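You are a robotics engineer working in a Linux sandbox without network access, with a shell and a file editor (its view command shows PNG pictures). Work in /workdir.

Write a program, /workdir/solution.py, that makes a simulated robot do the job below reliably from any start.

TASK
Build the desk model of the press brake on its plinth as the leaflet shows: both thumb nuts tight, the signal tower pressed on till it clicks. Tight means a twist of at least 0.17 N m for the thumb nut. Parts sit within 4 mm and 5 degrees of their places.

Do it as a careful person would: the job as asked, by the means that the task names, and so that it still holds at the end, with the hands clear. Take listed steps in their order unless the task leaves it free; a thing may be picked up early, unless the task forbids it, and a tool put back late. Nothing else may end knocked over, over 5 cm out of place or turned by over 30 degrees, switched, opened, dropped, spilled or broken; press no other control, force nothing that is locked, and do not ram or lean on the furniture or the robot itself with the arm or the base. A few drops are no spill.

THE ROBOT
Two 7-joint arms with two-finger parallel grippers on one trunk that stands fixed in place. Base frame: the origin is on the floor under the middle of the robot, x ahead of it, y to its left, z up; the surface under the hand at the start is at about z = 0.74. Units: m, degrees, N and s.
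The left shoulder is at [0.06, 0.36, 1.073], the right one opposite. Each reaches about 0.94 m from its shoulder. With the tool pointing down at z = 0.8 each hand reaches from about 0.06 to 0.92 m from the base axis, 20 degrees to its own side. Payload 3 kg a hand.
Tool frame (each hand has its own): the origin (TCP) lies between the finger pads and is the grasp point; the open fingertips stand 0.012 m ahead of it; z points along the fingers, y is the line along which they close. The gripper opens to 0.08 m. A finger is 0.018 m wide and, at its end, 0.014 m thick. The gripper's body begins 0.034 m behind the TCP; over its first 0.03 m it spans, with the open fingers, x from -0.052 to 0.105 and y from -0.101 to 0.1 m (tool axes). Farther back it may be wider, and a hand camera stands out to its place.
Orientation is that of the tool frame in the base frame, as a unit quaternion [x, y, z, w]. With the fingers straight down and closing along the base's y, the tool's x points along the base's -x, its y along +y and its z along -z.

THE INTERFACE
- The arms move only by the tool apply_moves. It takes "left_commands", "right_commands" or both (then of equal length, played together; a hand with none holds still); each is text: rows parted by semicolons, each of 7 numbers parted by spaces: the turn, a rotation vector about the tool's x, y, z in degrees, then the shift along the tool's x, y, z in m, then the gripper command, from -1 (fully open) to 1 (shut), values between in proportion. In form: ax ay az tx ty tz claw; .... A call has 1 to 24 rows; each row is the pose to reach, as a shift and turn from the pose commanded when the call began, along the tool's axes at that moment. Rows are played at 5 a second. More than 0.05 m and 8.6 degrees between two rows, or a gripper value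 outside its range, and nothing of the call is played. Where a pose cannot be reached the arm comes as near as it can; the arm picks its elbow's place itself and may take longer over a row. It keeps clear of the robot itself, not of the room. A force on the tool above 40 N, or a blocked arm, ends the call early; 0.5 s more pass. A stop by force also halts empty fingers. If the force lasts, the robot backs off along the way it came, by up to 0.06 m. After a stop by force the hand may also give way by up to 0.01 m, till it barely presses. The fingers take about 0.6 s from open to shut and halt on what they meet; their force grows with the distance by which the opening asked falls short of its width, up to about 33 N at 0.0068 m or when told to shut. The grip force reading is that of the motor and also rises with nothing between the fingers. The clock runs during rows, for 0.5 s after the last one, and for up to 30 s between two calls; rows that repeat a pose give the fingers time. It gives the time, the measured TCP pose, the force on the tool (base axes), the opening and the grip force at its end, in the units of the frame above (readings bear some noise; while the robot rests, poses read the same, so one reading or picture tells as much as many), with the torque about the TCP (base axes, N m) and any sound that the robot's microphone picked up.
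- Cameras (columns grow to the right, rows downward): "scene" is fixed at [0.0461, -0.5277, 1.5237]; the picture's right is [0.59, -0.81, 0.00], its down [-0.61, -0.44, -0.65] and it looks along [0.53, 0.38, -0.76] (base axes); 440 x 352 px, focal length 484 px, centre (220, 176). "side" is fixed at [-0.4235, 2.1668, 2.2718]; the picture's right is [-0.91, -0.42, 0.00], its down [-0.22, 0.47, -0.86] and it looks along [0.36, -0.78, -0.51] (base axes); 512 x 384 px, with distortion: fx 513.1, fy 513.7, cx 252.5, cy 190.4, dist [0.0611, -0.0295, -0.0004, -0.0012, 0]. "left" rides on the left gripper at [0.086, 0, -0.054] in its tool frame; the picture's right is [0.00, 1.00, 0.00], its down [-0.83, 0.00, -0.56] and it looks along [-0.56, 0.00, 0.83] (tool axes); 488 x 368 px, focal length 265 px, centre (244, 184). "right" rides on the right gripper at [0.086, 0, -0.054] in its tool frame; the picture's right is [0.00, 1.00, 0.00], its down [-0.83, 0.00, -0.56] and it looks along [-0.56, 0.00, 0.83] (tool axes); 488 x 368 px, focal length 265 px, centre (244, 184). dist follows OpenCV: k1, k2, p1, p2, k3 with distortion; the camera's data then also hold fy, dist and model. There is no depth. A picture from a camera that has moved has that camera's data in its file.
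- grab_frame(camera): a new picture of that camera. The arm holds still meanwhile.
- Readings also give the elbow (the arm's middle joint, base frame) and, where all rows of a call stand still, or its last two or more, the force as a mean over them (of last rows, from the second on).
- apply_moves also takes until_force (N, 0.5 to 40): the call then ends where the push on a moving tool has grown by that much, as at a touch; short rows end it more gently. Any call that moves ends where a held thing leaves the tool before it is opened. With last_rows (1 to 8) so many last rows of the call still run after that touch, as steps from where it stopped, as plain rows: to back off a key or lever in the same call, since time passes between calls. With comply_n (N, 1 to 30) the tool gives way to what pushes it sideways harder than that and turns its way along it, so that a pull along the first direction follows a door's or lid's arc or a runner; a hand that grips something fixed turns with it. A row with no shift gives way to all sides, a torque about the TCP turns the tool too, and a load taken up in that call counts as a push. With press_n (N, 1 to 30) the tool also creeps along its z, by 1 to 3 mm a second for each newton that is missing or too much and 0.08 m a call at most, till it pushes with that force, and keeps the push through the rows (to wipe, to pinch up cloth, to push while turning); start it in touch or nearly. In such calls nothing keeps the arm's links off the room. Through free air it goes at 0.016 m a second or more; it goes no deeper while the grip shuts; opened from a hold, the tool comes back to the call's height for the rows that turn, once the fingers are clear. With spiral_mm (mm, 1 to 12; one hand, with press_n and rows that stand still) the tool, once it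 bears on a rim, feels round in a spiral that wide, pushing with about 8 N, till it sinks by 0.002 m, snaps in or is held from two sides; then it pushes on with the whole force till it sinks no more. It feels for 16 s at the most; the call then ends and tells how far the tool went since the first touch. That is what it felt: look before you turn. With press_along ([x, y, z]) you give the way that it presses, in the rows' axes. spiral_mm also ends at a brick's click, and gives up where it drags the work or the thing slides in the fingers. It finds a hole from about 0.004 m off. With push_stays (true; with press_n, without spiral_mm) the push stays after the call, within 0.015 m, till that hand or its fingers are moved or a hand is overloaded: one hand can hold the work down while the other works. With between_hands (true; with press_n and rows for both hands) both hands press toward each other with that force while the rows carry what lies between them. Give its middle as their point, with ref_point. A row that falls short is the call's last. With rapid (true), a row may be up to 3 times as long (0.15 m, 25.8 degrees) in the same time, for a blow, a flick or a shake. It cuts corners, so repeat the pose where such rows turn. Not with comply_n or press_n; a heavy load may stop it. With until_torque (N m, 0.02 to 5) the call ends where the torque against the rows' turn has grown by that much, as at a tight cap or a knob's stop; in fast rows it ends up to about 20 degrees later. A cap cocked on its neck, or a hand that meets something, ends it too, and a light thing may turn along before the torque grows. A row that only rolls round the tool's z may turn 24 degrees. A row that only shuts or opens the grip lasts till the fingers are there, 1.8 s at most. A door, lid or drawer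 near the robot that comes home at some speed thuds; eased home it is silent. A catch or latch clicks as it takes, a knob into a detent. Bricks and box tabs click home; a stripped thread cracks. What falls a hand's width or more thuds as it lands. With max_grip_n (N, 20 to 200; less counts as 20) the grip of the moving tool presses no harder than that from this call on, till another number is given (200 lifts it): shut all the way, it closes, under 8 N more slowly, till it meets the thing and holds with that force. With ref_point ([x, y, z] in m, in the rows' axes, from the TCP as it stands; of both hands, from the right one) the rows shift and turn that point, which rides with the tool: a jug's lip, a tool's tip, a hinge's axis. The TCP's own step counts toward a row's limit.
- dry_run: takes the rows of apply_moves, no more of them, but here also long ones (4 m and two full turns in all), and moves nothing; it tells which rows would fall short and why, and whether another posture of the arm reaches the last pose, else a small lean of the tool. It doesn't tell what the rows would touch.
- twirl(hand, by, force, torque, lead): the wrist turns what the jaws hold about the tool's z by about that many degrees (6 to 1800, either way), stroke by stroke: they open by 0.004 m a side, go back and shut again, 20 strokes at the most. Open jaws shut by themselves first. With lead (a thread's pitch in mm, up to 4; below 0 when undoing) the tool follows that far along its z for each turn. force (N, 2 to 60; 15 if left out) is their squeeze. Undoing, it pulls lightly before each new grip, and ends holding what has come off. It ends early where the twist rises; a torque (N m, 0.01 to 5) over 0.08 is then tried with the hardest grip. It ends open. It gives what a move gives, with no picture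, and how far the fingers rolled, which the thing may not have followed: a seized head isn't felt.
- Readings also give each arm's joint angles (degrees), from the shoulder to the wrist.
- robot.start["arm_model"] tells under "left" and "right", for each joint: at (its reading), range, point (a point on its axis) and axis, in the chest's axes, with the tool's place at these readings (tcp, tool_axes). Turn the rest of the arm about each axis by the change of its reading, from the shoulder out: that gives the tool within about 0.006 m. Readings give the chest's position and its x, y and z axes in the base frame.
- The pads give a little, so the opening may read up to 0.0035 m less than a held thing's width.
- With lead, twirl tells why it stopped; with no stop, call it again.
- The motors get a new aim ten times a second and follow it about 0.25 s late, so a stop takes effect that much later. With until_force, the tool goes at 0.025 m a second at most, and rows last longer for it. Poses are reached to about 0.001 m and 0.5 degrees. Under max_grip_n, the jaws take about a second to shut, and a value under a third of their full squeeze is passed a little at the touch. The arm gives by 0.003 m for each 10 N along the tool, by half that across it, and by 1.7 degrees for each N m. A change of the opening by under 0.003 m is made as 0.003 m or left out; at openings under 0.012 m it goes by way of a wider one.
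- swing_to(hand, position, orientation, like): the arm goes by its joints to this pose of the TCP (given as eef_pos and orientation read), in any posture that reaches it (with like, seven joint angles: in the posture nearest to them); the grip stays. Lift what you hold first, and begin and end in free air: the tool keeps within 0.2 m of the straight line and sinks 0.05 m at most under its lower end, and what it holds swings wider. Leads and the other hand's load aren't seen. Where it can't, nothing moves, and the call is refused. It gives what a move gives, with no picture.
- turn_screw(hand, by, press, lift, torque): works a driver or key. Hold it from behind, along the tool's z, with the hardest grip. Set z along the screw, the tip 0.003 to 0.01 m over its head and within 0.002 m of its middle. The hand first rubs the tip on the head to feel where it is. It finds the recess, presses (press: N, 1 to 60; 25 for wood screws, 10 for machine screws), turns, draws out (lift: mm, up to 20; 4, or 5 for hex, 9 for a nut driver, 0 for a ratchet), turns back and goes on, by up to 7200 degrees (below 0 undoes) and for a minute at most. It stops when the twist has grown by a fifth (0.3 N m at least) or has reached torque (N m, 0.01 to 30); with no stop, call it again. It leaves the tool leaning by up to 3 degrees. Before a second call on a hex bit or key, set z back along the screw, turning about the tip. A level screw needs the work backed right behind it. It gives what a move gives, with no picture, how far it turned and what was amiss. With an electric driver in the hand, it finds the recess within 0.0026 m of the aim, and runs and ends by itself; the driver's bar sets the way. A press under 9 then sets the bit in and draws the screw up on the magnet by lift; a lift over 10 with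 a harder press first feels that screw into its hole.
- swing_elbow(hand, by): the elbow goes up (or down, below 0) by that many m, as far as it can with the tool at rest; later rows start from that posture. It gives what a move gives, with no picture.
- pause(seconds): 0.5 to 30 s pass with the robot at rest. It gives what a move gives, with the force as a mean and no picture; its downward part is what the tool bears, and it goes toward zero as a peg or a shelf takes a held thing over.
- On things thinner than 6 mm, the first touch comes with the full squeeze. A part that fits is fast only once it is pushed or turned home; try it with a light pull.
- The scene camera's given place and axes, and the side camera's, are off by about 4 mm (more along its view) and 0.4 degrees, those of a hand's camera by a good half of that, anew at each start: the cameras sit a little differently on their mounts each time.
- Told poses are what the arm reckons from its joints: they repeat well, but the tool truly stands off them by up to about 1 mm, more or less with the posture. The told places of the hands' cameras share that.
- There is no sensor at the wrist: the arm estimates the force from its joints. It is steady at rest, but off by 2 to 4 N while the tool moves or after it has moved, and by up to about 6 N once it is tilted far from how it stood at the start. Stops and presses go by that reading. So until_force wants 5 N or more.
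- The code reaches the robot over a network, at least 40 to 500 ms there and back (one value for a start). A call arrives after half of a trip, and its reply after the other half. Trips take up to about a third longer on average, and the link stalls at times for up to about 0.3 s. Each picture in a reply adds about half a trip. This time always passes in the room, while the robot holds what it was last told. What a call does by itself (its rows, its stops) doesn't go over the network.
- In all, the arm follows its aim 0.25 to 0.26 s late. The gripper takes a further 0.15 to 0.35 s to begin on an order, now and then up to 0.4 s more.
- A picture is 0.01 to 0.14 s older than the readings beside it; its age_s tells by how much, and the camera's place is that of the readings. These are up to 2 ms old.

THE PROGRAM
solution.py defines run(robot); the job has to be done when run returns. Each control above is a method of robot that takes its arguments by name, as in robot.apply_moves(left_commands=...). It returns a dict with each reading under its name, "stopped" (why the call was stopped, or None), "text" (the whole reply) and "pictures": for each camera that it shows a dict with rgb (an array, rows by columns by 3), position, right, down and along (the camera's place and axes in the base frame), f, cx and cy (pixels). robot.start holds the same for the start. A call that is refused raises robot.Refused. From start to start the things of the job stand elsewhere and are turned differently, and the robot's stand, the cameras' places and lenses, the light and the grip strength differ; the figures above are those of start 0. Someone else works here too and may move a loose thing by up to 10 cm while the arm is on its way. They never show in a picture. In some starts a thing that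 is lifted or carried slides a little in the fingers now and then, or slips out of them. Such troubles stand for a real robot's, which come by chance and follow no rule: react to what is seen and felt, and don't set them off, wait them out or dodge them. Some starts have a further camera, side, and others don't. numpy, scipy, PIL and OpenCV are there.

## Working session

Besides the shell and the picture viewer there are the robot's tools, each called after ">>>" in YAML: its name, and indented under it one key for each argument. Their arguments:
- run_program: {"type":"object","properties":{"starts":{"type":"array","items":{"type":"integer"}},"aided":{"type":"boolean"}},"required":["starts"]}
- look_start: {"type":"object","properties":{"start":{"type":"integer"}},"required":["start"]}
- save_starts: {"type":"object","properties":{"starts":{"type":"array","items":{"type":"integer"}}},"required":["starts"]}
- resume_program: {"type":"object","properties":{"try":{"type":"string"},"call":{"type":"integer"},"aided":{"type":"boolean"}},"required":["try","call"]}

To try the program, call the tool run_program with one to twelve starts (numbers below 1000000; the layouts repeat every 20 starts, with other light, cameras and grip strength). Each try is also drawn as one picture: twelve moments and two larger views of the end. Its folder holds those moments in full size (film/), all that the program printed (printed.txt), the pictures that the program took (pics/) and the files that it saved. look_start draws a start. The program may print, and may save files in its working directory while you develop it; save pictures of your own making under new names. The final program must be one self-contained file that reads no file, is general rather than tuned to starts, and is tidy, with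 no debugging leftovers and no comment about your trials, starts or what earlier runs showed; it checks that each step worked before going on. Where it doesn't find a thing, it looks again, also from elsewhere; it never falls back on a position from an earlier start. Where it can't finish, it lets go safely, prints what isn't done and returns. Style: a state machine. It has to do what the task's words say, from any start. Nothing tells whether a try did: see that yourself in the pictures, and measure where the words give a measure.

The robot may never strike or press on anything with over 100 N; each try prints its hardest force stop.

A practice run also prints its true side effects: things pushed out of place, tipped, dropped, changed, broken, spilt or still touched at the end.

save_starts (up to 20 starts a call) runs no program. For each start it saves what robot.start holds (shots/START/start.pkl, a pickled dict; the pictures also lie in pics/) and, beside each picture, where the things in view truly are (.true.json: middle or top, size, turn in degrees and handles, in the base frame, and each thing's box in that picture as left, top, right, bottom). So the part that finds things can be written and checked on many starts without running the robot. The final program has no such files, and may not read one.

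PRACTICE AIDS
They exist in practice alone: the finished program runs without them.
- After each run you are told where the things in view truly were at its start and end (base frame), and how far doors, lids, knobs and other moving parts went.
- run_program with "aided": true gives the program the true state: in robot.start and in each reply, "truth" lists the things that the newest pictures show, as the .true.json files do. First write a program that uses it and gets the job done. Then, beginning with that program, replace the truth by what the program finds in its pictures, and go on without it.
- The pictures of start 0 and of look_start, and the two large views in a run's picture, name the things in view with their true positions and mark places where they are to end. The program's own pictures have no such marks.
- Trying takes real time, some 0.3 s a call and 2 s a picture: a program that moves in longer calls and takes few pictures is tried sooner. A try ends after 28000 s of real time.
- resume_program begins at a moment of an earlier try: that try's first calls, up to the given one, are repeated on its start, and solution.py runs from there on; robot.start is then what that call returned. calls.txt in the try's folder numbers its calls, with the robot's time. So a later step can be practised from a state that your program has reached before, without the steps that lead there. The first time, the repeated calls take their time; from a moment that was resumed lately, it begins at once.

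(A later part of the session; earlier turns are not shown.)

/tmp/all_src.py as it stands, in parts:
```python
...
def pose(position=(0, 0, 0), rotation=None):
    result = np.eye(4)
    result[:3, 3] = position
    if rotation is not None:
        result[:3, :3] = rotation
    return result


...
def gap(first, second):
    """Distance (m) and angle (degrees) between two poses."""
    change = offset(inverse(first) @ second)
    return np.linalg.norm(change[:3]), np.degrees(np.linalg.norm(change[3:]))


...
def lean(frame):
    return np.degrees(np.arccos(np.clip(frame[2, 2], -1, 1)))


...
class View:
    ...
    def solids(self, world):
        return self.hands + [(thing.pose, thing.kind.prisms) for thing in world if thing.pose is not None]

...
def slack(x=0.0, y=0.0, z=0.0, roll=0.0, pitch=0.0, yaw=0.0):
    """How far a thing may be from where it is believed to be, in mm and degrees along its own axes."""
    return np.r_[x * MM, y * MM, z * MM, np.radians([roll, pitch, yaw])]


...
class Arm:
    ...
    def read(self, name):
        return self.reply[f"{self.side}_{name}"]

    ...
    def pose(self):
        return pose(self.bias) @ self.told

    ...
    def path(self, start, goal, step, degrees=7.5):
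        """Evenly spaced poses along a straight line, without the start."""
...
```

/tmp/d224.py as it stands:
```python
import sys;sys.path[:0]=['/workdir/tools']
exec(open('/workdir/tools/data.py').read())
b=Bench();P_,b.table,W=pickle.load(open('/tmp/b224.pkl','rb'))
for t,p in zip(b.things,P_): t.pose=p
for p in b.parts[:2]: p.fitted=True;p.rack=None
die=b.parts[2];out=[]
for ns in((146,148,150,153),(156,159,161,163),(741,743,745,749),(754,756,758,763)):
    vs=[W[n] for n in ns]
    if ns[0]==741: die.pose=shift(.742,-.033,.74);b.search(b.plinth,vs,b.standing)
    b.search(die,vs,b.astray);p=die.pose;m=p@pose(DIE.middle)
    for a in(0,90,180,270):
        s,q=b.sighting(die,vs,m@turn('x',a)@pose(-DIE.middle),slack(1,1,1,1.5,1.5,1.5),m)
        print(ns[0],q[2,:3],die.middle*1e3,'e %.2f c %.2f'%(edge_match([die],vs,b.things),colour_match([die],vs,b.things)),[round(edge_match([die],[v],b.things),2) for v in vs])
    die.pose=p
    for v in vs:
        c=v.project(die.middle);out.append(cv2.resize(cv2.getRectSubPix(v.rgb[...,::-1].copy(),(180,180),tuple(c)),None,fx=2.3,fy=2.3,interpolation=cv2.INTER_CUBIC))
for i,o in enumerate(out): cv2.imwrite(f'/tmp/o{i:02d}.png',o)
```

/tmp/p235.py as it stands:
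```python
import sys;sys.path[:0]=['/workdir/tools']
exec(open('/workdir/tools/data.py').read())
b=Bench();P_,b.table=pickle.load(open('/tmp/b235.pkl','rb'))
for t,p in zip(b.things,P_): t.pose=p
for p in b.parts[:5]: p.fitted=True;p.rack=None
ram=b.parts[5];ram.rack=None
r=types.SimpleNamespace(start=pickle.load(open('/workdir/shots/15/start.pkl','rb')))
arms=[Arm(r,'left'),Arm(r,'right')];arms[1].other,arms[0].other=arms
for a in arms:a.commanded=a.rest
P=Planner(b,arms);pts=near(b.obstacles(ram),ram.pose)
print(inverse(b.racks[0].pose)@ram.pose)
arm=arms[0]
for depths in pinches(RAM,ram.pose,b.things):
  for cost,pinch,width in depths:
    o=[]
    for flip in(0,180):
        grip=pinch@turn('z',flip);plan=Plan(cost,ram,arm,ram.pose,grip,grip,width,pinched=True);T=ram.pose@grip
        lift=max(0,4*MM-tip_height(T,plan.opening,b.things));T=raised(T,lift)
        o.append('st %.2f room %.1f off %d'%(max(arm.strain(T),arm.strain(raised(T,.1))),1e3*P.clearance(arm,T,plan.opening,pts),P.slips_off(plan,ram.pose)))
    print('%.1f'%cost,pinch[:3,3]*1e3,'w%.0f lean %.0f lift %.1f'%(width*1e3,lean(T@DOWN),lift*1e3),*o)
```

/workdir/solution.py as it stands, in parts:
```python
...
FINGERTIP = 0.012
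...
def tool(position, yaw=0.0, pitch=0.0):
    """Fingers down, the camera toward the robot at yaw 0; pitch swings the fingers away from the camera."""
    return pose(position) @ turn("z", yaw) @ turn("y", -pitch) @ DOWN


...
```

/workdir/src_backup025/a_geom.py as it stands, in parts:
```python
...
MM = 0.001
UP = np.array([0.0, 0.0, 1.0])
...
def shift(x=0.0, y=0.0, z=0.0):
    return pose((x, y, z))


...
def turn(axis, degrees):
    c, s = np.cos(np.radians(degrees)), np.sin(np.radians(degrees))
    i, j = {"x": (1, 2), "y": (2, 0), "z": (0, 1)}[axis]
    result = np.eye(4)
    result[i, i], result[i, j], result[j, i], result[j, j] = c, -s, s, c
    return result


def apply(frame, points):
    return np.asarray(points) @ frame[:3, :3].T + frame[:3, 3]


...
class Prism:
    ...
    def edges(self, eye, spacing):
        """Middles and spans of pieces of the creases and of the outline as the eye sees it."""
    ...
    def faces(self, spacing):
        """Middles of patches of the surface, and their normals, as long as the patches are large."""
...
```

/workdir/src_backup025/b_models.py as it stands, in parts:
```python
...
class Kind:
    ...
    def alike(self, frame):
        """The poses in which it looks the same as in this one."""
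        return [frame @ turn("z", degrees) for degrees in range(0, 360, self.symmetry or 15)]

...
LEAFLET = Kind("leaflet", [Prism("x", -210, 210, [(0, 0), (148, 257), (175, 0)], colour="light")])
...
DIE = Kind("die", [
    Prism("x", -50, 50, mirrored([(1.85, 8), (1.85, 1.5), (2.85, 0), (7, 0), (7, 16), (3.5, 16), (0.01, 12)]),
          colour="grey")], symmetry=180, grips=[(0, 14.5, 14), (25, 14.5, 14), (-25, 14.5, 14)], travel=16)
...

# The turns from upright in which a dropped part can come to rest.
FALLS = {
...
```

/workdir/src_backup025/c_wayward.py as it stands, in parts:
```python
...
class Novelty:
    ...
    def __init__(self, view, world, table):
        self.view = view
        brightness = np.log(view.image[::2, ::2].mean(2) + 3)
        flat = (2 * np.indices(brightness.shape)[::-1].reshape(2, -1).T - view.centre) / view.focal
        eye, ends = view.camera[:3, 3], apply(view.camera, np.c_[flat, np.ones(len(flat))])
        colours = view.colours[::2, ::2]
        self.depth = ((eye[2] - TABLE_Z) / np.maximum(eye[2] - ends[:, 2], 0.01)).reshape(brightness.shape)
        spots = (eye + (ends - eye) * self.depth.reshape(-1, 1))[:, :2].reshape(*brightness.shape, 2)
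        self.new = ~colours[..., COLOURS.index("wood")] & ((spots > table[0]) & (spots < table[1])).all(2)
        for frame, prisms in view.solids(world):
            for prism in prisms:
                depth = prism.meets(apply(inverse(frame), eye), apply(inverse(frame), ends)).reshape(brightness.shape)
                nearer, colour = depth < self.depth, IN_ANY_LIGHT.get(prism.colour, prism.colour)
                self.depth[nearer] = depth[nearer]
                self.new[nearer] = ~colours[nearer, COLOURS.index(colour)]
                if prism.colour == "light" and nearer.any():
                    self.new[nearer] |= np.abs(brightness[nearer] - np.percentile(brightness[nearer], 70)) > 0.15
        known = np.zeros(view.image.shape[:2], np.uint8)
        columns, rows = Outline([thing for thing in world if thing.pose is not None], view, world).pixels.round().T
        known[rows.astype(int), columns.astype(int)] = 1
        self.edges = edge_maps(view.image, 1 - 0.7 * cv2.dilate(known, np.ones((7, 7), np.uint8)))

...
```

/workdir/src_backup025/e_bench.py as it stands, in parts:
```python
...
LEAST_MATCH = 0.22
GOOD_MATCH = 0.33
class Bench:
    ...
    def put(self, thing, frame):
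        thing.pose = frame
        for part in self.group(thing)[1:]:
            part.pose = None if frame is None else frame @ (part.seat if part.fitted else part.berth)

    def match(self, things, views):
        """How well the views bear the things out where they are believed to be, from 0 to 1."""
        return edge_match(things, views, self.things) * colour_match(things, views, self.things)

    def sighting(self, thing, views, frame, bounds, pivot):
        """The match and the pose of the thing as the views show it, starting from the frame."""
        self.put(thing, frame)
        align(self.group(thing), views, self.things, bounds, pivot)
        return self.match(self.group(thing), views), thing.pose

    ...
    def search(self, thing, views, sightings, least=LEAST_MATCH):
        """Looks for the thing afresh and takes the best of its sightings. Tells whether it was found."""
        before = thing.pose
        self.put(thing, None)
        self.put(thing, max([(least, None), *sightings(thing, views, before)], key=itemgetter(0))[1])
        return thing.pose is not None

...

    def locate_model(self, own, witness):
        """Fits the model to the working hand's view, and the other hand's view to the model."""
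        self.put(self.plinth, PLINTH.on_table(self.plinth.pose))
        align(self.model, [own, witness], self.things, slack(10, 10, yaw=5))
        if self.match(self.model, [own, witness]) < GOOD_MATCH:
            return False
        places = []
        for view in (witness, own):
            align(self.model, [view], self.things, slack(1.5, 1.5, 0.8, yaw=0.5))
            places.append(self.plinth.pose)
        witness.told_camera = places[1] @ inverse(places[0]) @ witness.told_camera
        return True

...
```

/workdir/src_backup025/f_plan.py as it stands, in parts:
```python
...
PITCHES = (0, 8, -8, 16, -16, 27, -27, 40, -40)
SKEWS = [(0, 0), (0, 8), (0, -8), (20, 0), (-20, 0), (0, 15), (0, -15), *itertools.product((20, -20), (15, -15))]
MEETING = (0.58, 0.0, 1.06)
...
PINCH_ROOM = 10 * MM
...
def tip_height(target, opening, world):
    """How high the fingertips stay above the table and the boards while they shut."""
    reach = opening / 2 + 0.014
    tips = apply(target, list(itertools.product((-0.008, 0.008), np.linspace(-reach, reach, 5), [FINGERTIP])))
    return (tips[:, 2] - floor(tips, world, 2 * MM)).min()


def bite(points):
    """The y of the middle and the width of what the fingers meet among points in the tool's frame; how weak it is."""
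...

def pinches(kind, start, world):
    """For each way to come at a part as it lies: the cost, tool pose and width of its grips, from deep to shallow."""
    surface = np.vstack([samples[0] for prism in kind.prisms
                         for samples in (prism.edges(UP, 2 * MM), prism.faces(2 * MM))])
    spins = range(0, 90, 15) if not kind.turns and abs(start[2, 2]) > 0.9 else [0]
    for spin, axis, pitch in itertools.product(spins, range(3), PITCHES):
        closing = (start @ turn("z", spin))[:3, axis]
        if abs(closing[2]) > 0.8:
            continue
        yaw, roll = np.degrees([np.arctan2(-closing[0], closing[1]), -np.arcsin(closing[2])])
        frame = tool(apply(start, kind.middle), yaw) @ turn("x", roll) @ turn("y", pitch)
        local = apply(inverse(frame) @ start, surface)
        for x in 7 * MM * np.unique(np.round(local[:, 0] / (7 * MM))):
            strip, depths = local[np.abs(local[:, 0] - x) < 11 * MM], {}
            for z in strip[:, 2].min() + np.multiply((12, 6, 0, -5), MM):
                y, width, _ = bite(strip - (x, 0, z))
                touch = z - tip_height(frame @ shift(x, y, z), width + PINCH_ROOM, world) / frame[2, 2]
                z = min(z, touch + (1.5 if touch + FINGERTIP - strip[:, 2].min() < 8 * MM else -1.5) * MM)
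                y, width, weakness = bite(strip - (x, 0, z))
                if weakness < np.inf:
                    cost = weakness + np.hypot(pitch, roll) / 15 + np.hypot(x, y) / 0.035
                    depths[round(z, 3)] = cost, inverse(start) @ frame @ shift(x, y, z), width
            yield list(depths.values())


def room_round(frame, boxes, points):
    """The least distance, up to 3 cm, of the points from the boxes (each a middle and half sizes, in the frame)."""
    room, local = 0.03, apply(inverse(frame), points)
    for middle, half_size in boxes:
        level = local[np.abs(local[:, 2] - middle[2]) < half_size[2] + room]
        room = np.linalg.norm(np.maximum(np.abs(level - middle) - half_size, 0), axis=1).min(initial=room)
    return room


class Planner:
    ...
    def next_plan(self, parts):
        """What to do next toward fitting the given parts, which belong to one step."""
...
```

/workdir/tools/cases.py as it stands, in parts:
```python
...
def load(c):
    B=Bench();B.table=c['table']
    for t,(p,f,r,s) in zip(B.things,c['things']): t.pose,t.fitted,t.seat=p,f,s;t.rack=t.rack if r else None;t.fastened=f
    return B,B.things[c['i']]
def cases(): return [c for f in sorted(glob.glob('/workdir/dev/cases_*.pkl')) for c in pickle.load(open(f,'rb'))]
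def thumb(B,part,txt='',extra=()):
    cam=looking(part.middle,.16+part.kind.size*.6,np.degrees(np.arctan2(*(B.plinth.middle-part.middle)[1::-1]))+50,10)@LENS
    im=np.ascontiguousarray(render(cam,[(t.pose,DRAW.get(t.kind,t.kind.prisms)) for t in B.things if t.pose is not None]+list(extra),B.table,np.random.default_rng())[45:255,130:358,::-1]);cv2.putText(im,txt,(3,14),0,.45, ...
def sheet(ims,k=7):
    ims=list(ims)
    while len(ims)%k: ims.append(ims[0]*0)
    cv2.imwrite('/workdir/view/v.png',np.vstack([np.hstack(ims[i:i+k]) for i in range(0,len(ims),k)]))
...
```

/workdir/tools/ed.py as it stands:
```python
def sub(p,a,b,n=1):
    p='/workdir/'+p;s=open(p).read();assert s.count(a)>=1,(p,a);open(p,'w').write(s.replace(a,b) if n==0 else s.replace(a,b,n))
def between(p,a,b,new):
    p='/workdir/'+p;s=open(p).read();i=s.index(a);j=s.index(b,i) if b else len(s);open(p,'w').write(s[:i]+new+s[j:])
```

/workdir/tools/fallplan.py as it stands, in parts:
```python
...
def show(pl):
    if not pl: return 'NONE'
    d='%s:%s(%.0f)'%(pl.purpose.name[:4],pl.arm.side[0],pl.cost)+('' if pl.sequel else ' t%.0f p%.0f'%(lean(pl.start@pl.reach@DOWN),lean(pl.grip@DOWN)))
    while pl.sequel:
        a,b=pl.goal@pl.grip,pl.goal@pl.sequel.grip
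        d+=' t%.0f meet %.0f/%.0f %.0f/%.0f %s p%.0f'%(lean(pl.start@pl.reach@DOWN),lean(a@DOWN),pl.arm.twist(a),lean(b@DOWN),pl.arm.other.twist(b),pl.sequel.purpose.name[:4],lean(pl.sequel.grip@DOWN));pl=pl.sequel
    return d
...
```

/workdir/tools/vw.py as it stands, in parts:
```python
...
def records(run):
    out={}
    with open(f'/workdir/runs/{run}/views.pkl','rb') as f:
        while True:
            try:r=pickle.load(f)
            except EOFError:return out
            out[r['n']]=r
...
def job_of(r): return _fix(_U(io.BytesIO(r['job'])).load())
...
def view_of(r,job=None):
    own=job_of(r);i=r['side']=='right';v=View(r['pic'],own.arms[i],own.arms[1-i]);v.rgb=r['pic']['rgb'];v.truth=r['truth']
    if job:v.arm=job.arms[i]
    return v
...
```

```bash
cd /workdir; sleep 150; wc -l /tmp/base/rg.txt; grep -E "NONE|DRAG" /tmp/base/rg.txt | tail -n +10; cat > /tmp/sh.py <<'E'
import sys;sys.path[:0]=['/workdir/tools']
from cases import *
C=cases();N=[int(l.split()[0]) for l in open(sys.argv[1]) if 'NONE' in l or 'DRAG' in l]
sheet([thumb(*load(C[n]),str(n)) for n in N])
E
python /tmp/sh.py /tmp/base/rg.txt; grep ram /tmp/base/rg.txt
```

```text
326 /tmp/base/rg.txt
266 L11 housing [673 -26 760] [-0.06  0.85  0.53] NONE  [2, 3] 27s
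277 L13 die [523 -92 747] [ 0. -1. -0.] DRAG:l(33) t20 p110 [-42.29 -15.39] w0 2s
294 L15 die [694  23 748] [0. 0. 1.] DRAG:l(31) t20 p20 [22.5  38.97] w0 9s
295 L15 frame [ 604 -223  755] [ 0.07  0.99 -0.13] DRAG:r(32) t40 p57 [-7.81 44.32] w0 1s
297 L15 ram [759 262 779] [-0.07 -0.84  0.54] DRAG:l(13) t0 p57 [-42.29  15.39] w0 2s
303 L15 nut [587 -88 753] [ 0.71  0.   -0.7 ] NONE  [0, 0] 6s
310 L17 housing [840 -64 751] [0. 1. 0.] DRAG:r(22) t40 p120 [-45.   0.] w0 1s
323 L17 post [ 900 -249  747] [ 1. -0.  0.] NONE  [0, 0] 1s
4 L0 frame [ 650 -114  756] [-0.29 -0.96  0.  ] HAND:r(13) t8 meet 45/2 45/-173 FIT p0  w40 1s
5 L0 frame [ 700 -149  752] [ 0.06  0.99 -0.12] HAND:r(6) t3 meet 50/87 48/-177 FIT p0  w36 1s
6 L0 ram [722 201 789] [-0.  0.  1.] FIT:l(0) t0 p0  w3 3s
21 L2 frame [ 709 -171  795] [0.16 0.69 0.71] FIT:r(12) t56 p28  w3 2s
22 L2 frame [ 719 -261  811] [0.02 0.68 0.73] FIT:r(8) t27 p16  w6 2s
23 L2 ram [802 284 773] [-0.08 -0.93  0.35] HAND:l(13) t33 meet 45/-178 46/30 FIT p0  w50 0s
38 L4 frame [ 721 -233  829] [-0.31  0.48  0.82] FIT:r(8) t33 p4  w3 2s
39 L4 frame [ 671 -297  809] [0.23 0.73 0.64] FIT:r(4) t50 p0  w3 2s
40 L4 ram [767 216 752] [ 0.    0.95 -0.32] DRAG:l(26) t0 p109 [ -7.81 -44.32] w0 1s
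55 L6 frame [ 653 -229  802] [0.24 0.58 0.78] FIT:r(8) t44 p10  w3 2s
56 L6 frame [ 717 -162  759] [-0.01 -1.    0.  ] HAND:r(6) t0 meet 46/87 44/-177 FIT p0  w36 1s
57 L6 ram [706 155 776] [-0.05  0.92 -0.4 ] HAND:l(14) t28 meet 48/-17 48/163 FIT p16  w64 2s
72 L8 frame [ 775 -220  825] [-0.    0.36  0.93] FIT:r(11) t23 p8  w6 2s
73 L8 frame [ 716 -180  760] [0. 1. 0.] HAND:r(10) t0 meet 46/95 45/-176 FIT p8  w36 1s
74 L8 ram [792 256 774] [-0.04 -0.91  0.42] DRAG:l(16) t0 p65 [-45.   0.] w0 1s
88 L10 frame [583 -35 774] [ 0.11 -0.9  -0.43] HAND:r(9) t6 meet 59/95 58/-5 FIT p0  w36 1s
89 L10 frame [678 -92 795] [ 0.31 -0.86  0.42] HAND:r(11) t24 meet 41/92 39/-2 FIT p0  w36 4s
90 L10 ram [709 259 772] [0.02 0.92 0.4 ] HAND:l(13) t25 meet 48/-8 48/17 FIT p0  w50 0s
104 L12 frame [ 724 -278  826] [-0.01 -0.36  0.93] FIT:r(6) t21 p0  w3 2s
105 L12 frame [ 707 -192  811] [ 0.   -0.68  0.73] FIT:r(6) t43 p8  w3 3s
106 L12 ram [754 217 759] [-0.1  -0.95 -0.29] HAND:l(11) t19 meet 45/-178 45/12 FIT p0  w64 1s
123 L14 frame [ 804 -276  808] [0.06 0.74 0.67] FIT:r(4) t49 p8  w3 1s
124 L14 frame [ 796 -114  752] [ 0.01 -0.99 -0.12] HAND:r(8) t8 meet 54/79 52/-1 FIT p16  w36 1s
125 L14 ram [744 217 753] [-0.04  0.96 -0.27] HAND:l(11) t18 meet 45/-2 45/171 FIT p0  w50 1s
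139 L16 frame [ 713 -121  760] [ 0.01 -1.    0.02] HAND:r(10) t1 meet 46/87 44/-177 FIT p0  w36 1s
140 L16 frame [ 669 -195  756] [ 0.06 -0.98 -0.19] HAND:r(10) t4 meet 51/94 50/-4 FIT p0  w36 1s
141 L16 ram [695 120 752] [ 0.13 -0.99 -0.01] HAND:l(9) t8 meet 48/-0 48/9 FIT p8  w50 1s
155 L18 frame [ 709 -300  810] [0.   0.7  0.71] FIT:r(3) t47 p16  w3 1s
156 L18 frame [ 528 -137  782] [ 0.32 -0.86 -0.39] HAND:r(9) t25 meet 66/97 65/-7 FIT p0  w36 1s
157 L18 ram [717 172 768] [-0.08 -0.98  0.16] HAND:l(10) t12 meet 48/-8 48/21 FIT p0  w50 1s
171 L1 frame [ 581 -315  829] [-0.2   0.42  0.89] FIT:r(7) t29 p3  w3 2s
172 L1 frame [ 564 -384  811] [0.08 0.7  0.71] FIT:r(9) t17 p29  w6 2s
173 L1 ram [637 160 772] [ 0.   -0.9   0.43] HAND:l(15) t25 meet 48/-180 48/172 FIT p8  w50 1s
190 L3 frame [ 641 -173  752] [ 0.22 -0.97  0.02] HAND:r(13) t8 meet 48/180 48/-177 FIT p8  w40 1s
191 L3 frame [795 -73 781] [-0.82 -0.58  0.  ] HAND:r(8) t0 meet 45/3 46/-128 FIT p0  w40 4s
192 L3 ram [816 221 772] [0.   0.91 0.42] DRAG:l(18) t0 p65 [-34.47  28.93] w0 1s
207 L5 frame [756  -3 742] [-0.   -1.    0.01] HAND:r(7) t8 meet 50/93 48/-3 FIT p0  w36 1s
208 L5 frame [ 732 -226  811] [0.09 0.71 0.7 ] FIT:r(8) t27 p18  w6 2s
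209 L5 ram [762 298 789] [-0.  0.  1.] FIT:l(0) t0 p0  w3 3s
226 L7 frame [724 -45 776] [ 0.11 -0.97  0.21] HAND:r(10) t6 meet 40/92 38/-2 FIT p0  w36 1s
227 L7 frame [ 693 -201  811] [0.05 0.7  0.71] FIT:r(8) t27 p17  w6 5s
228 L7 ram [752 294 789] [-0. -0.  1.] FIT:l(0) t0 p0  w3 3s
243 L9 frame [ 766 -111  760] [-0.02 -1.   -0.  ] HAND:r(7) t1 meet 46/87 45/-177 FIT p0  w36 1s
244 L9 frame [ 701 -254  779] [0.84 0.52 0.14] HAND:r(10) t31 meet 41/90 40/-90 FIT p0  w3 2s
245 L9 ram [821 303 754] [ 0.07 -0.97 -0.23] DRAG:l(30) t0 p103 [-7.81 44.32] w0 1s
261 L11 frame [ 640 -111  760] [-0.   -1.    0.02] HAND:r(6) t0 meet 46/93 44/-3 FIT p0  w36 1s
262 L11 frame [ 602 -279  815] [0.24 0.66 0.71] FIT:r(2) t44 p0  w3 2s
263 L11 ram [667 273 772] [ 0.03 -0.92  0.39] HAND:l(12) t28 meet 48/-172 48/154 FIT p0  w50 0s
278 L13 frame [ 630 -179  781] [-0.48 -0.88  0.05] HAND:r(10) t29 meet 45/93 43/-3 FIT p0  w36 1s
279 L13 frame [ 653 -314  803] [-0.1   0.82  0.57] HAND:r(10) t28 meet 42/88 41/-177 FIT p0  w36 1s
280 L13 ram [650 212 773] [0.01 0.9  0.43] HAND:l(13) t26 meet 48/-8 48/17 FIT p0  w50 0s
295 L15 frame [ 604 -223  755] [ 0.07  0.99 -0.13] DRAG:r(32) t40 p57 [-7.81 44.32] w0 1s
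296 L15 frame [ 668 -311  814] [0.07 0.66 0.75] FIT:r(7) t27 p14  w6 1s
297 L15 ram [759 262 779] [-0.07 -0.84  0.54] DRAG:l(13) t0 p57 [-42.29  15.39] w0 2s
313 L17 frame [ 740 -189  825] [0.26 0.43 0.87] FIT:r(6) t30 p1  w3 5s
314 L17 frame [730 -78 760] [-0.03 -1.   -0.  ] HAND:r(6) t1 meet 46/87 45/-177 FIT p0  w36 1s
315 L17 ram [748 295 775] [ 0.05 -0.88  0.47] HAND:l(14) t32 meet 45/-2 45/163 FIT p0  w50 1s
```

View /workdir/view/v.png

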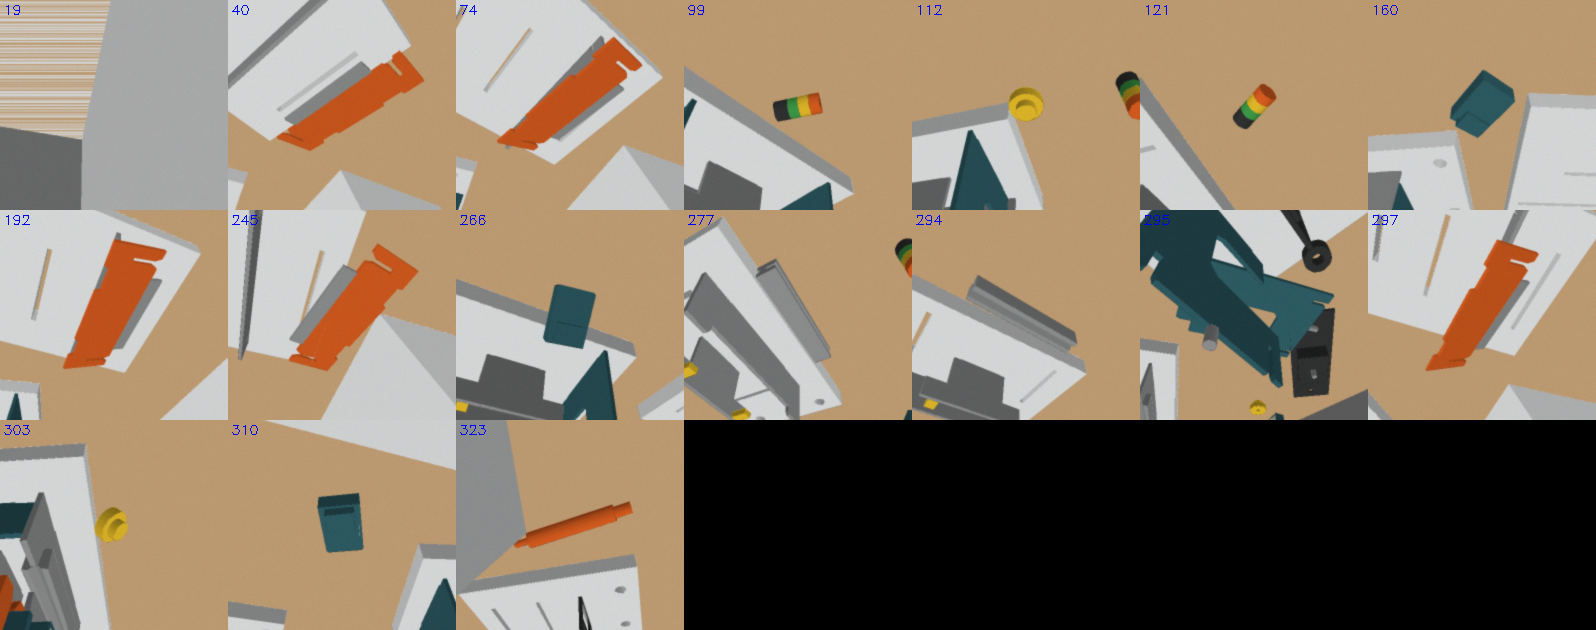

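```bash
cd /workdir; cp solution.py solution_027.py; cat > /tmp/e1.py <<'E'
import sys;sys.path[:0]=['/workdir/tools']
from ed import *
between('src/f_plan.py','def pinches(','def room_round','''def eased(target, width, degrees):
    """A pinch of something that lies aslant, turned toward the upright round the tip of its lower finger."""
    side = -np.sign(target[2, 1])
    tip = shift(0, side * width / 2, FINGERTIP)
    return target @ tip @ turn("x", -side * degrees) @ inverse(tip)


def pinches(kind, start, world):
    """For each way to come at a part as it lies: the cost, tool pose and width of its grips, from deep to shallow."""
    surface = np.vstack([samples[0] for prism in kind.prisms
                         for samples in (prism.edges(UP, 2 * MM), prism.faces(2 * MM))])
    spins = range(0, 90, 15) if not kind.turns and abs(start[2, 2]) > 0.9 else [0]
    for spin, axis, pitch, ease in itertools.product(spins, range(3), PITCHES, EASES):
        closing = (start @ turn("z", spin))[:3, axis]
        if abs(closing[2]) > 0.8 or abs(closing[2]) < np.radians(ease):
            continue
        yaw, roll = np.degrees([np.arctan2(-closing[0], closing[1]), -np.arcsin(closing[2])])
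        frame = tool(apply(start, kind.middle), yaw) @ turn("x", roll) @ turn("y", pitch)
        local = apply(inverse(frame) @ start, surface)
        for x in 7 * MM * np.unique(np.round(local[:, 0] / (7 * MM))):
            strip, depths = local[np.abs(local[:, 0] - x) < 11 * MM], {}
            for z in strip[:, 2].min() + np.multiply((12, 6, 0, -5), MM):
                y, width, _ = bite(strip - (x, 0, z))
                height = tip_height(eased(frame @ shift(x, y, z), width, ease), width + PINCH_ROOM, world)
                touch = z - height / frame[2, 2]
                z = min(z, touch + (1.5 if touch + FINGERTIP - strip[:, 2].min() < 8 * MM else -1.5) * MM)
                y, width, weakness = bite(strip - (x, 0, z))
                if weakness < np.inf:
                    cost = weakness + np.hypot(pitch, roll) / 15 + np.hypot(x, y) / 0.035 + ease / 3
                    depths[round(z, 3)] = cost, inverse(start) @ eased(frame @ shift(x, y, z), width, ease), width
            yield list(depths.values())


''')
sub('src/f_plan.py','SKEWS = [','EASES = (0, 8, 14)\nSKEWS = [')
E
python /tmp/e1.py; export OMP_NUM_THREADS=1; cat >> /tmp/p235.py <<'E'
from fallplan import show
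import time;t=time.time();P.handy=set(b.parts);pl=P.next_plan([ram,b.parts[6]]);print(show(pl),inverse(pl.grip)@np.array([[.069*np.sign(pl.grip[0,3]),0,z,1] for z in(0,.05)]).T*1e3,time.time()-t)
E
python /tmp/p235.py | sort -n | (head -22; echo; tail -3); python tools/regrasp.py '[40,74,192,245,297,23,90,173,315,266,295,303]'; grep -n "def turn" -A6 src/a_geom.py
```

```text
 [  10.33    3.37]
 [  25.14  -24.38]
 [ 0.    0.    0.    1.  ]]
 [-0.    0.9   0.44  0.01]
 [-0.01  0.44 -0.9   0.09]
 [1000.   1000.  ]] 1.0953879356384277
HAND:l(17) t20 meet 41/-1 41/173 FIT p0 [[   5.33    5.33]
[[ 1.    0.   -0.01  0.  ]
9.5 [-63.     6.33  26.33] w50 lean 18 lift 5.3 st 0.83 room 4.8 off 1 st 0.83 room 4.8 off 1
9.6 [63.    6.37 26.33] w50 lean 18 lift 5.3 st 0.93 room 4.5 off 1 st 0.93 room 4.5 off 1
9.7 [-62.58   7.4   26.33] w50 lean 20 lift 5.3 st 0.83 room 4.5 off 1 st 0.83 room 4.5 off 1
9.7 [-64.66   7.4   26.33] w50 lean 20 lift 5.3 st 0.84 room 5.6 off 1 st 0.84 room 5.6 off 1
9.7 [62.57  7.44 26.33] w50 lean 20 lift 5.3 st 0.88 room 5.1 off 1 st 0.88 room 5.1 off 1
9.8 [64.66  7.44 26.33] w50 lean 20 lift 5.3 st 0.99 room 5.0 off 1 st 0.99 room 5.0 off 1
10.7 [-63.     1.4   27.06] w50 lean 12 lift 5.3 st 0.58 room 4.5 off 1 st 0.58 room 4.5 off 1
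10.7 [63.    1.44 27.06] w50 lean 12 lift 5.3 st 0.76 room 4.3 off 1 st 0.68 room 4.3 off 1
10.8 [-63.26   2.51  27.06] w50 lean 14 lift 5.3 st 0.59 room 4.3 off 1 st 0.58 room 4.3 off 1
10.8 [-63.98   2.51  27.06] w50 lean 14 lift 5.3 st 0.58 room 5.3 off 1 st 0.58 room 5.3 off 1
10.8 [-70.     6.33  26.33] w50 lean 18 lift 5.3 st 0.83 room 4.8 off 1 st 0.83 room 4.8 off 1
10.8 [63.26  2.55 27.06] w50 lean 14 lift 5.3 st 0.75 room 5.0 off 1 st 0.64 room 5.0 off 1
10.8 [63.97  2.55 27.06] w50 lean 14 lift 5.3 st 0.78 room 4.8 off 1 st 0.73 room 4.8 off 1
10.8 [70.    6.37 26.33] w50 lean 18 lift 5.3 st 0.94 room 4.4 off 1 st 0.94 room 4.4 off 1

40 L4 ram [767 216 752] [ 0.    0.95 -0.32] DRAG:l(26) t0 p109 [ -7.81 -44.32] w0 1s
74 L8 ram [792 256 774] [-0.04 -0.91  0.42] HAND:l(17) t23 meet 41/-178 41/17 FIT p0  w50 1s
192 L3 ram [816 221 772] [0.   0.91 0.42] HAND:l(18) t13 meet 38/-1 38/174 FIT p0  w50 1s
245 L9 ram [821 303 754] [ 0.07 -0.97 -0.23] DRAG:l(30) t0 p103 [-7.81 44.32] w0 1s
297 L15 ram [759 262 779] [-0.07 -0.84  0.54] HAND:l(16) t31 meet 40/-171 41/32 FIT p8  w50 2s
23 L2 ram [802 284 773] [-0.08 -0.93  0.35] HAND:l(13) t33 meet 45/-178 46/30 FIT p0  w50 2s
90 L10 ram [709 259 772] [0.02 0.92 0.4 ] HAND:l(13) t25 meet 48/-8 48/17 FIT p0  w50 2s
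173 L1 ram [637 160 772] [ 0.   -0.9   0.43] HAND:l(15) t25 meet 48/-180 48/172 FIT p8  w50 1s
315 L17 ram [748 295 775] [ 0.05 -0.88  0.47] HAND:l(14) t32 meet 45/-2 45/163 FIT p0  w50 2s
266 L11 housing [673 -26 760] [-0.06  0.85  0.53] NONE  [2, 3] 33s
295 L15 frame [ 604 -223  755] [ 0.07  0.99 -0.13] DRAG:r(32) t40 p57 [-7.81 44.32] w0 1s
303 L15 nut [587 -88 753] [ 0.71  0.   -0.7 ] NONE  [0, 0] 9s
39:def turn(axis, degrees):
40-    c, s = np.cos(np.radians(degrees)), np.sin(np.radians(degrees))
41-    i, j = {"x": (1, 2), "y": (2, 0), "z": (0, 1)}[axis]
42-    result = np.eye(4)
43-    result[i, i], result[i, j], result[j, i], result[j, j] = c, -s, s, c
44-    return result
45-
```

```bash
cd /workdir; cat > /tmp/e2.py <<'E'
import sys;sys.path[:0]=['/workdir/tools']
from ed import *
sub('src/f_plan.py',' + ease / 3\n',' + np.sqrt(ease / 2)\n')
sub('src/b_models.py','# The turns from upright','''# From afar the die's groove looks like its slot, so it may be taken to stand the other way up.
OVERTURN = pose(DIE.middle) @ turn("x", 180) @ pose(-DIE.middle)

# The turns from upright''')
sub('src/e_bench.py','''    def locate_model(''','''    def track_boards(self, spot, views):
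        """Follows the plinth and the racks near a spot, which may have slid along with a part that lay on them."""
        for board in (self.plinth, *self.racks):
            before = board.pose
            if np.linalg.norm(board.cloud - spot, axis=1).min() < 0.05 and self.match([board], views) < LEAST_MATCH:
                score, found = self.sighting(board, views, before, slack(50, 50, yaw=20), before)
                self.put(board, found if score > GOOD_MATCH else before)

    def is_overturned(self, part, views):
        """Whether close views show that the die is the other way up than it is believed to be."""
        if part.kind is not DIE:
            return False
        believed = part.pose
        scores = [self.sighting(part, views, frame, slack(2, 1, 3, 1, 2, 1), believed @ pose(DIE.middle))[0]
                  for frame in (believed, believed @ OVERTURN)]
        part.pose = believed
        return scores[1] > scores[0]

    def locate_model(''')
sub('src/c_wayward.py','''        for frame, prisms in view.solids(world):
''','''        printed = np.zeros_like(self.new)
        for frame, prisms in view.solids(world):
''')
sub('src/c_wayward.py','''                self.depth[nearer] = depth[nearer]
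''','''                self.depth[nearer], printed[nearer] = depth[nearer], prisms is LEAFLET.prisms
''')
sub('src/c_wayward.py','''        known = np.zeros(view.image.shape[:2], np.uint8)
''','''        self.new &= ~printed
        known = cv2.resize(np.uint8(printed), view.image.shape[1::-1])
''')
E
python /tmp/e2.py
cat > tools/realhunt.py <<'E'
"""replays the close searches of the dev runs: realhunt.py K N"""
import sys,time;sys.path[:0]=['/workdir/tools']
from vw import *
cv2.setNumThreads(1)
def err(k,A,B): return min(np.linalg.norm(apply(a-B,k.corners),axis=1).max() for a in k.alike(A))*1e3
runs=[d.split('/')[1] for d in sorted(glob.glob('runs/02*/log.txt')+glob.glob('runs/01[789]*/log.txt'),reverse=True) if 'SEARCH' in open(d).read()]
for run in runs[int(sys.argv[1])::int(sys.argv[2])]:
    R=records(run);n=1;L=open(f'runs/{run}/log.txt').read().split('\nSEARCH')[1:]
    for seg in L:
        import re
        seg=re.split(r'\n[A-Z]{3}',seg)[0];ns=[int(x) for x in re.findall(r' view (\d+)',seg)]
        if len(ns)!=4: continue
        try: j=job_of(R[ns[-1]])
        except Exception as e: continue
        B=j.bench;p=j.sought
        if p not in B.parts or p.pose is None: continue
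        vs=[view_of(R[n]) for n in ns];was=[b.pose for b in(B.plinth,*B.racks)];sc=[round(B.match([b],vs),2) for b in(B.plinth,*B.racks) if np.linalg.norm(b.cloud-p.middle,axis=1).min()<.05]
        B.track_boards(p.middle,vs);mv=max(gap(a,b.pose)[0] for a,b in zip(was,(B.plinth,*B.racks)))
        ok=B.search(p,vs,B.astray,GOOD_MATCH);o=''
        if ok:
            T=[u for v in vs for u in v.truth or [] if u['name'].endswith(p.kind.name)]
            if T: u=min(T,key=lambda u:np.linalg.norm(u['centre']-p.middle));d=np.linalg.norm(u['centre']-p.middle)*1e3;o='%s d %.0f tilt %.0f/%s'%('BAD' if d>6 else '',d,lean(p.pose),u['tilt'])
            o+=' m %.2f'%B.match([p],vs)+(' over %s'%B.is_overturned(p,vs) if p.kind is DIE else '')
            if ns[-1]+1 in R and (q:=job_of(R[ns[-1]+1]).bench.parts[B.parts.index(p)].pose) is not None: o+=' old %.0f'%err(p.kind,p.pose,q)
        print(run[:3],run[9:],ns[0],p.kind.name.split()[-1],o or 'NOTFOUND',*sc,'MOVED %.0f'%(mv*1e3) if mv else '',flush=True)
E
export OMP_NUM_THREADS=1; python tools/realhunt.py 0 2 > /tmp/rh0.txt 2>&1 & 
sed -i 's/for ns in(.*/for ns in((726,730,734,738),):/; s/ns\[0\]==741/1/; s/;b.search(b.plinth,vs,b.standing)/;print(b.match([b.plinth],vs));b.track_boards(die.middle,vs)/' /tmp/d224.py; python /tmp/d224.py; timeout 540 python tools/realhunt.py 1 2 > /tmp/rh1.txt 2>&1; cat /tmp/rh?.txt | wc -l
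```

```text
0.882337658350724
726 [ 0.   -1.    0.01] [741.39 -31.85 746.99] e 0.79 c 0.95 [np.float64(0.78), np.float64(0.75), np.float64(0.76), np.float64(0.79)]
726 [ 0.01 -0.    1.  ] [742.19 -31.79 746.68] e 0.36 c 0.96 [np.float64(0.39), np.float64(0.32), np.float64(0.32), np.float64(0.38)]
726 [ 0.01  1.   -0.01] [741.43 -31.87 746.87] e 0.78 c 0.95 [np.float64(0.77), np.float64(0.73), np.float64(0.76), np.float64(0.78)]
726 [ 0.01  0.01 -1.  ] [740.66 -32.02 747.5 ] e 0.33 c 0.97 [np.float64(0.33), np.float64(0.34), np.float64(0.33), np.float64(0.31)]
88
```

```bash
sleep 30; cat /tmp/rh?.txt | sort -r | paste - - | column -t -s$'\t'
```

```text
bash: column: command not found
```

```bash
pgrep -f realhunt; cat /tmp/rh?.txt | sort -r | sed 's/tilt //' | paste -d'|' - - 
```

```text
023 219 88 post  d 2 0/0 m 0.77 old 1 0.8 MOVED 0|023 210 53 die  d 1 11/0 m 0.59 over False old 0 
023 210 49 die  d 0 0/0 m 0.71 over False old 0 |023 207 123 tower  m 0.65 old 1 MOVED 0
022 195 82 nut  d 1 0/0 m 0.72 old 0 MOVED 0|022 195 78 nut  d 1 0/0 m 0.70 old 2 MOVED 0
022 192 91 nut  d 1 178/180 m 0.72 old 0 MOVED 0|022 192 24 gauge  d 1 96/96 m 0.79 old 0 0.62 MOVED 0
022 192 20 gauge  d 1 96/96 m 0.81 old 0 0.64 MOVED 0|022 189 141 panel  d 1 101/100 m 0.81 old 0 0.79 MOVED 0
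022 189 137 panel  d 1 101/100 m 0.78 old 0 0.8 MOVED 0|022 189 122 post  d 3 24/23 m 0.74 old 1 0.76 MOVED 0
022 189 117 post  d 3 24/23 m 0.69 old 1 MOVED 0|022 189 112 post  d 3 24/23 m 0.65 old 4 0.77 MOVED 0
022 189 107 post  d 3 24/23 m 0.72 old 2 0.74 MOVED 0|022 185 98 cover  d 1 0/0 m 0.84 old 0 MOVED 0
022 185 78 bar  d 1 27/26 m 0.77 old 0 0.62 MOVED 0|022 185 49 die  d 1 89/90 m 0.74 over True old 0 0.62 MOVED 0
022 185 45 die  d 1 88/90 m 0.78 over True old 0 0.61 MOVED 0|022 185 40 die  d 0 89/90 m 0.73 over True old 21 0.62 MOVED 0
022 185 36 die  d 1 90/90 m 0.76 over False old 0 0.63 MOVED 0|022 185 122 post  d 2 107/106 m 0.89 old 1 0.79 MOVED 0
022 185 118 post  d 1 107/106 m 0.88 old 1 0.78 MOVED 0|022 183 98 nut  d 1 0/0 m 0.73 MOVED 0
022 183 94 nut  d 1 0/0 m 0.73 old 0 MOVED 0|022 180 99 post  d 1 101/100 m 0.89 old 1 0.78 MOVED 0
022 180 67 housing  d 1 89/90 m 0.70 old 1 MOVED 0|022 180 63 housing  d 1 90/90 m 0.63 old 2 0.66 MOVED 0
022 180 103 post  d 1 100/100 m 0.86 old 1 0.77 MOVED 0|021 178 59 panel  d 1 83/84 m 0.77 old 0 0.74 MOVED 0
021 178 34 post  d 1 90/90 m 0.72 old 1 MOVED 0|021 178 30 post  d 0 91/90 m 0.74 old 2 0.73 MOVED 0
021 177 51 panel  d 1 100/100 m 0.77 old 0 0.73 MOVED 0|021 177 34 post  d 1 90/90 m 0.84 old 1 MOVED 0
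021 177 30 post  d 1 91/90 m 0.88 old 1 MOVED 0|021 176 47 panel  d 0 90/90 m 0.83 old 0 0.56 0.79 MOVED 0
021 176 30 post  d 1 90/90 m 0.88 old 1 0.75 MOVED 0|021 173 65 post  d 1 0/0 m 0.72 old 0 0.71 MOVED 0
021 173 53 bar  d 1 92/92 m 0.82 old 0 0.61 MOVED 0|021 173 40 ram  d 0 89/89 m 0.85 old 0 0.51 MOVED 0
021 171 65 post  d 1 108/108 m 0.86 old 1 0.74 MOVED 0|021 171 61 post  d 0 108/108 m 0.86 old 1 0.77 MOVED 0
021 171 51 bar  d 1 0/0 m 0.73 old 0 0.47 MOVED 0|021 171 40 ram  d 0 2/2 m 0.68 old 0 0.57 MOVED 0
021 170 82 post  d 1 90/90 m 0.83 0.72 MOVED 0|021 170 78 post  d 1 90/90 m 0.83 old 2 0.72 MOVED 0
021 170 66 bar  d 1 78/77 m 0.82 old 0 0.67 0.49 MOVED 0|021 170 62 bar  d 1 78/77 m 0.78 old 0 0.65 MOVED 0
021 170 57 bar  d 1 133/133 m 0.74 old 0 0.65 MOVED 0|021 170 44 ram  d 1 63/63 m 0.77 old 0 0.51 MOVED 0
021 170 40 ram  d 1 62/63 m 0.79 old 0 0.43 MOVED 0|021 169 24 frame  d 1 89/89 m 0.89 old 0 0.85 MOVED 0
021 169 20 frame  d 0 89/89 m 0.89 old 0 MOVED 0|021 166 29 frame  d 1 89/89 m 0.87 old 0 0.63 MOVED 0
021 166 24 frame  d 1 77/77 m 0.83 old 0 0.82 MOVED 0|021 166 20 frame  d 1 77/77 m 0.86 old 0 MOVED 0
021 164 80 panel  d 1 83/84 m 0.80 0.72 MOVED 0|021 164 68 post  d 1 90/89 m 0.74 old 1 0.65 0.71 MOVED 0
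021 164 64 post  d 1 91/89 m 0.76 old 1 0.71 MOVED 0|021 164 52 post  d 2 59/60 m 0.72 old 1 0.61 MOVED 0
021 164 40 frame  d 1 91/91 m 0.80 old 0 0.76 0.69 MOVED 0|021 164 36 frame  d 1 91/91 m 0.79 old 0 MOVED 0
021 164 24 frame  d 1 57/57 m 0.39 old 1 MOVED 0|021 164 20 frame  d 2 58/57 m 0.48 old 2 MOVED 0
021 162 66 frame  d 1 89/89 m 0.85 old 0 0.81 MOVED 0|021 162 62 frame  d 1 89/89 m 0.84 old 0 MOVED 0
021 162 52 frame BAD d 11 0/10 m 0.34 old 22 MOVED 0|021 162 47 frame  d 1 11/11 m 0.61 old 0 MOVED 0
021 162 36 bed  d 0 0/0 m 0.68 old 0 0.59 MOVED 0|021 162 24 gauge  d 1 77/77 m 0.69 old 0 MOVED 0
021 162 20 gauge  d 0 77/77 m 0.69 old 0 0.69 MOVED 0|021 161 62 frame  d 1 89/89 m 0.91 old 0 MOVED 0
021 161 57 frame  d 0 90/89 m 0.91 old 0 MOVED 0|021 161 53 frame  d 0 90/89 m 0.90 old 0 MOVED 0
021 161 41 bed  d 1 90/90 m 0.89 old 0 0.41 MOVED 0|021 161 36 bed  d 1 60/61 m 0.78 old 1 0.52 MOVED 0
021 161 24 gauge  d 1 89/90 m 0.72 old 0 0.62 MOVED 0|021 161 20 gauge  d 1 89/90 m 0.71 old 0 0.55 MOVED 0
021 160 75 frame  d 1 90/90 m 0.79 old 0 0.65 MOVED 0|021 160 70 frame  d 1 90/90 m 0.77 old 0 0.77 MOVED 0
021 160 66 frame  d 1 90/90 m 0.83 old 0 0.73 MOVED 0|021 160 61 frame  d 1 88/88 m 0.87 old 0 0.84 MOVED 0
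021 160 57 frame  d 1 88/88 m 0.85 old 0 MOVED 0|021 160 45 bed  d 1 89/90 m 0.90 old 0 0.38 MOVED 0
021 160 40 bed  d 1 90/90 m 0.89 old 0 0.45 MOVED 0|021 160 36 bed  d 1 90/90 m 0.88 old 0 0.42 MOVED 0
021 160 24 gauge  d 1 90/90 m 0.72 old 0 0.56 MOVED 0|021 160 20 gauge  d 1 90/90 m 0.73 old 0 0.57 MOVED 0
```

```bash
cd /workdir; md5sum solution.py solution_027.py; diff -rq src src_backup025; grep -n "is_overturned\|track_boards" src/*.py; grep -A3 "view 55 " runs/021_start162/log.txt | cut -c1-220; python tools/vw.py 021_start162 52 53 54 55o
```

```text
7041be6e5fe47564756feb4193340e3f  solution.py
7041be6e5fe47564756feb4193340e3f  solution_027.py
Files src/b_models.py and src_backup025/b_models.py differ
Files src/c_wayward.py and src_backup025/c_wayward.py differ
Files src/e_bench.py and src_backup025/e_bench.py differ
Files src/f_plan.py and src_backup025/f_plan.py differ
src/e_bench.py:100:    def track_boards(self, spot, views):
src/e_bench.py:108:    def is_overturned(self, part, views):
   #211 view 55 right
     search side frame (array([ 0.71, -0.19,  0.83]), -3, array([ 0.  , -0.16,  0.99]), np.float64(0.45), 'truth-est [ 0.27 -0.52  0.63] yaw 0 tilt 10') 4.9s
CHOOSE @211 t=505
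     planned in 3.0s
```

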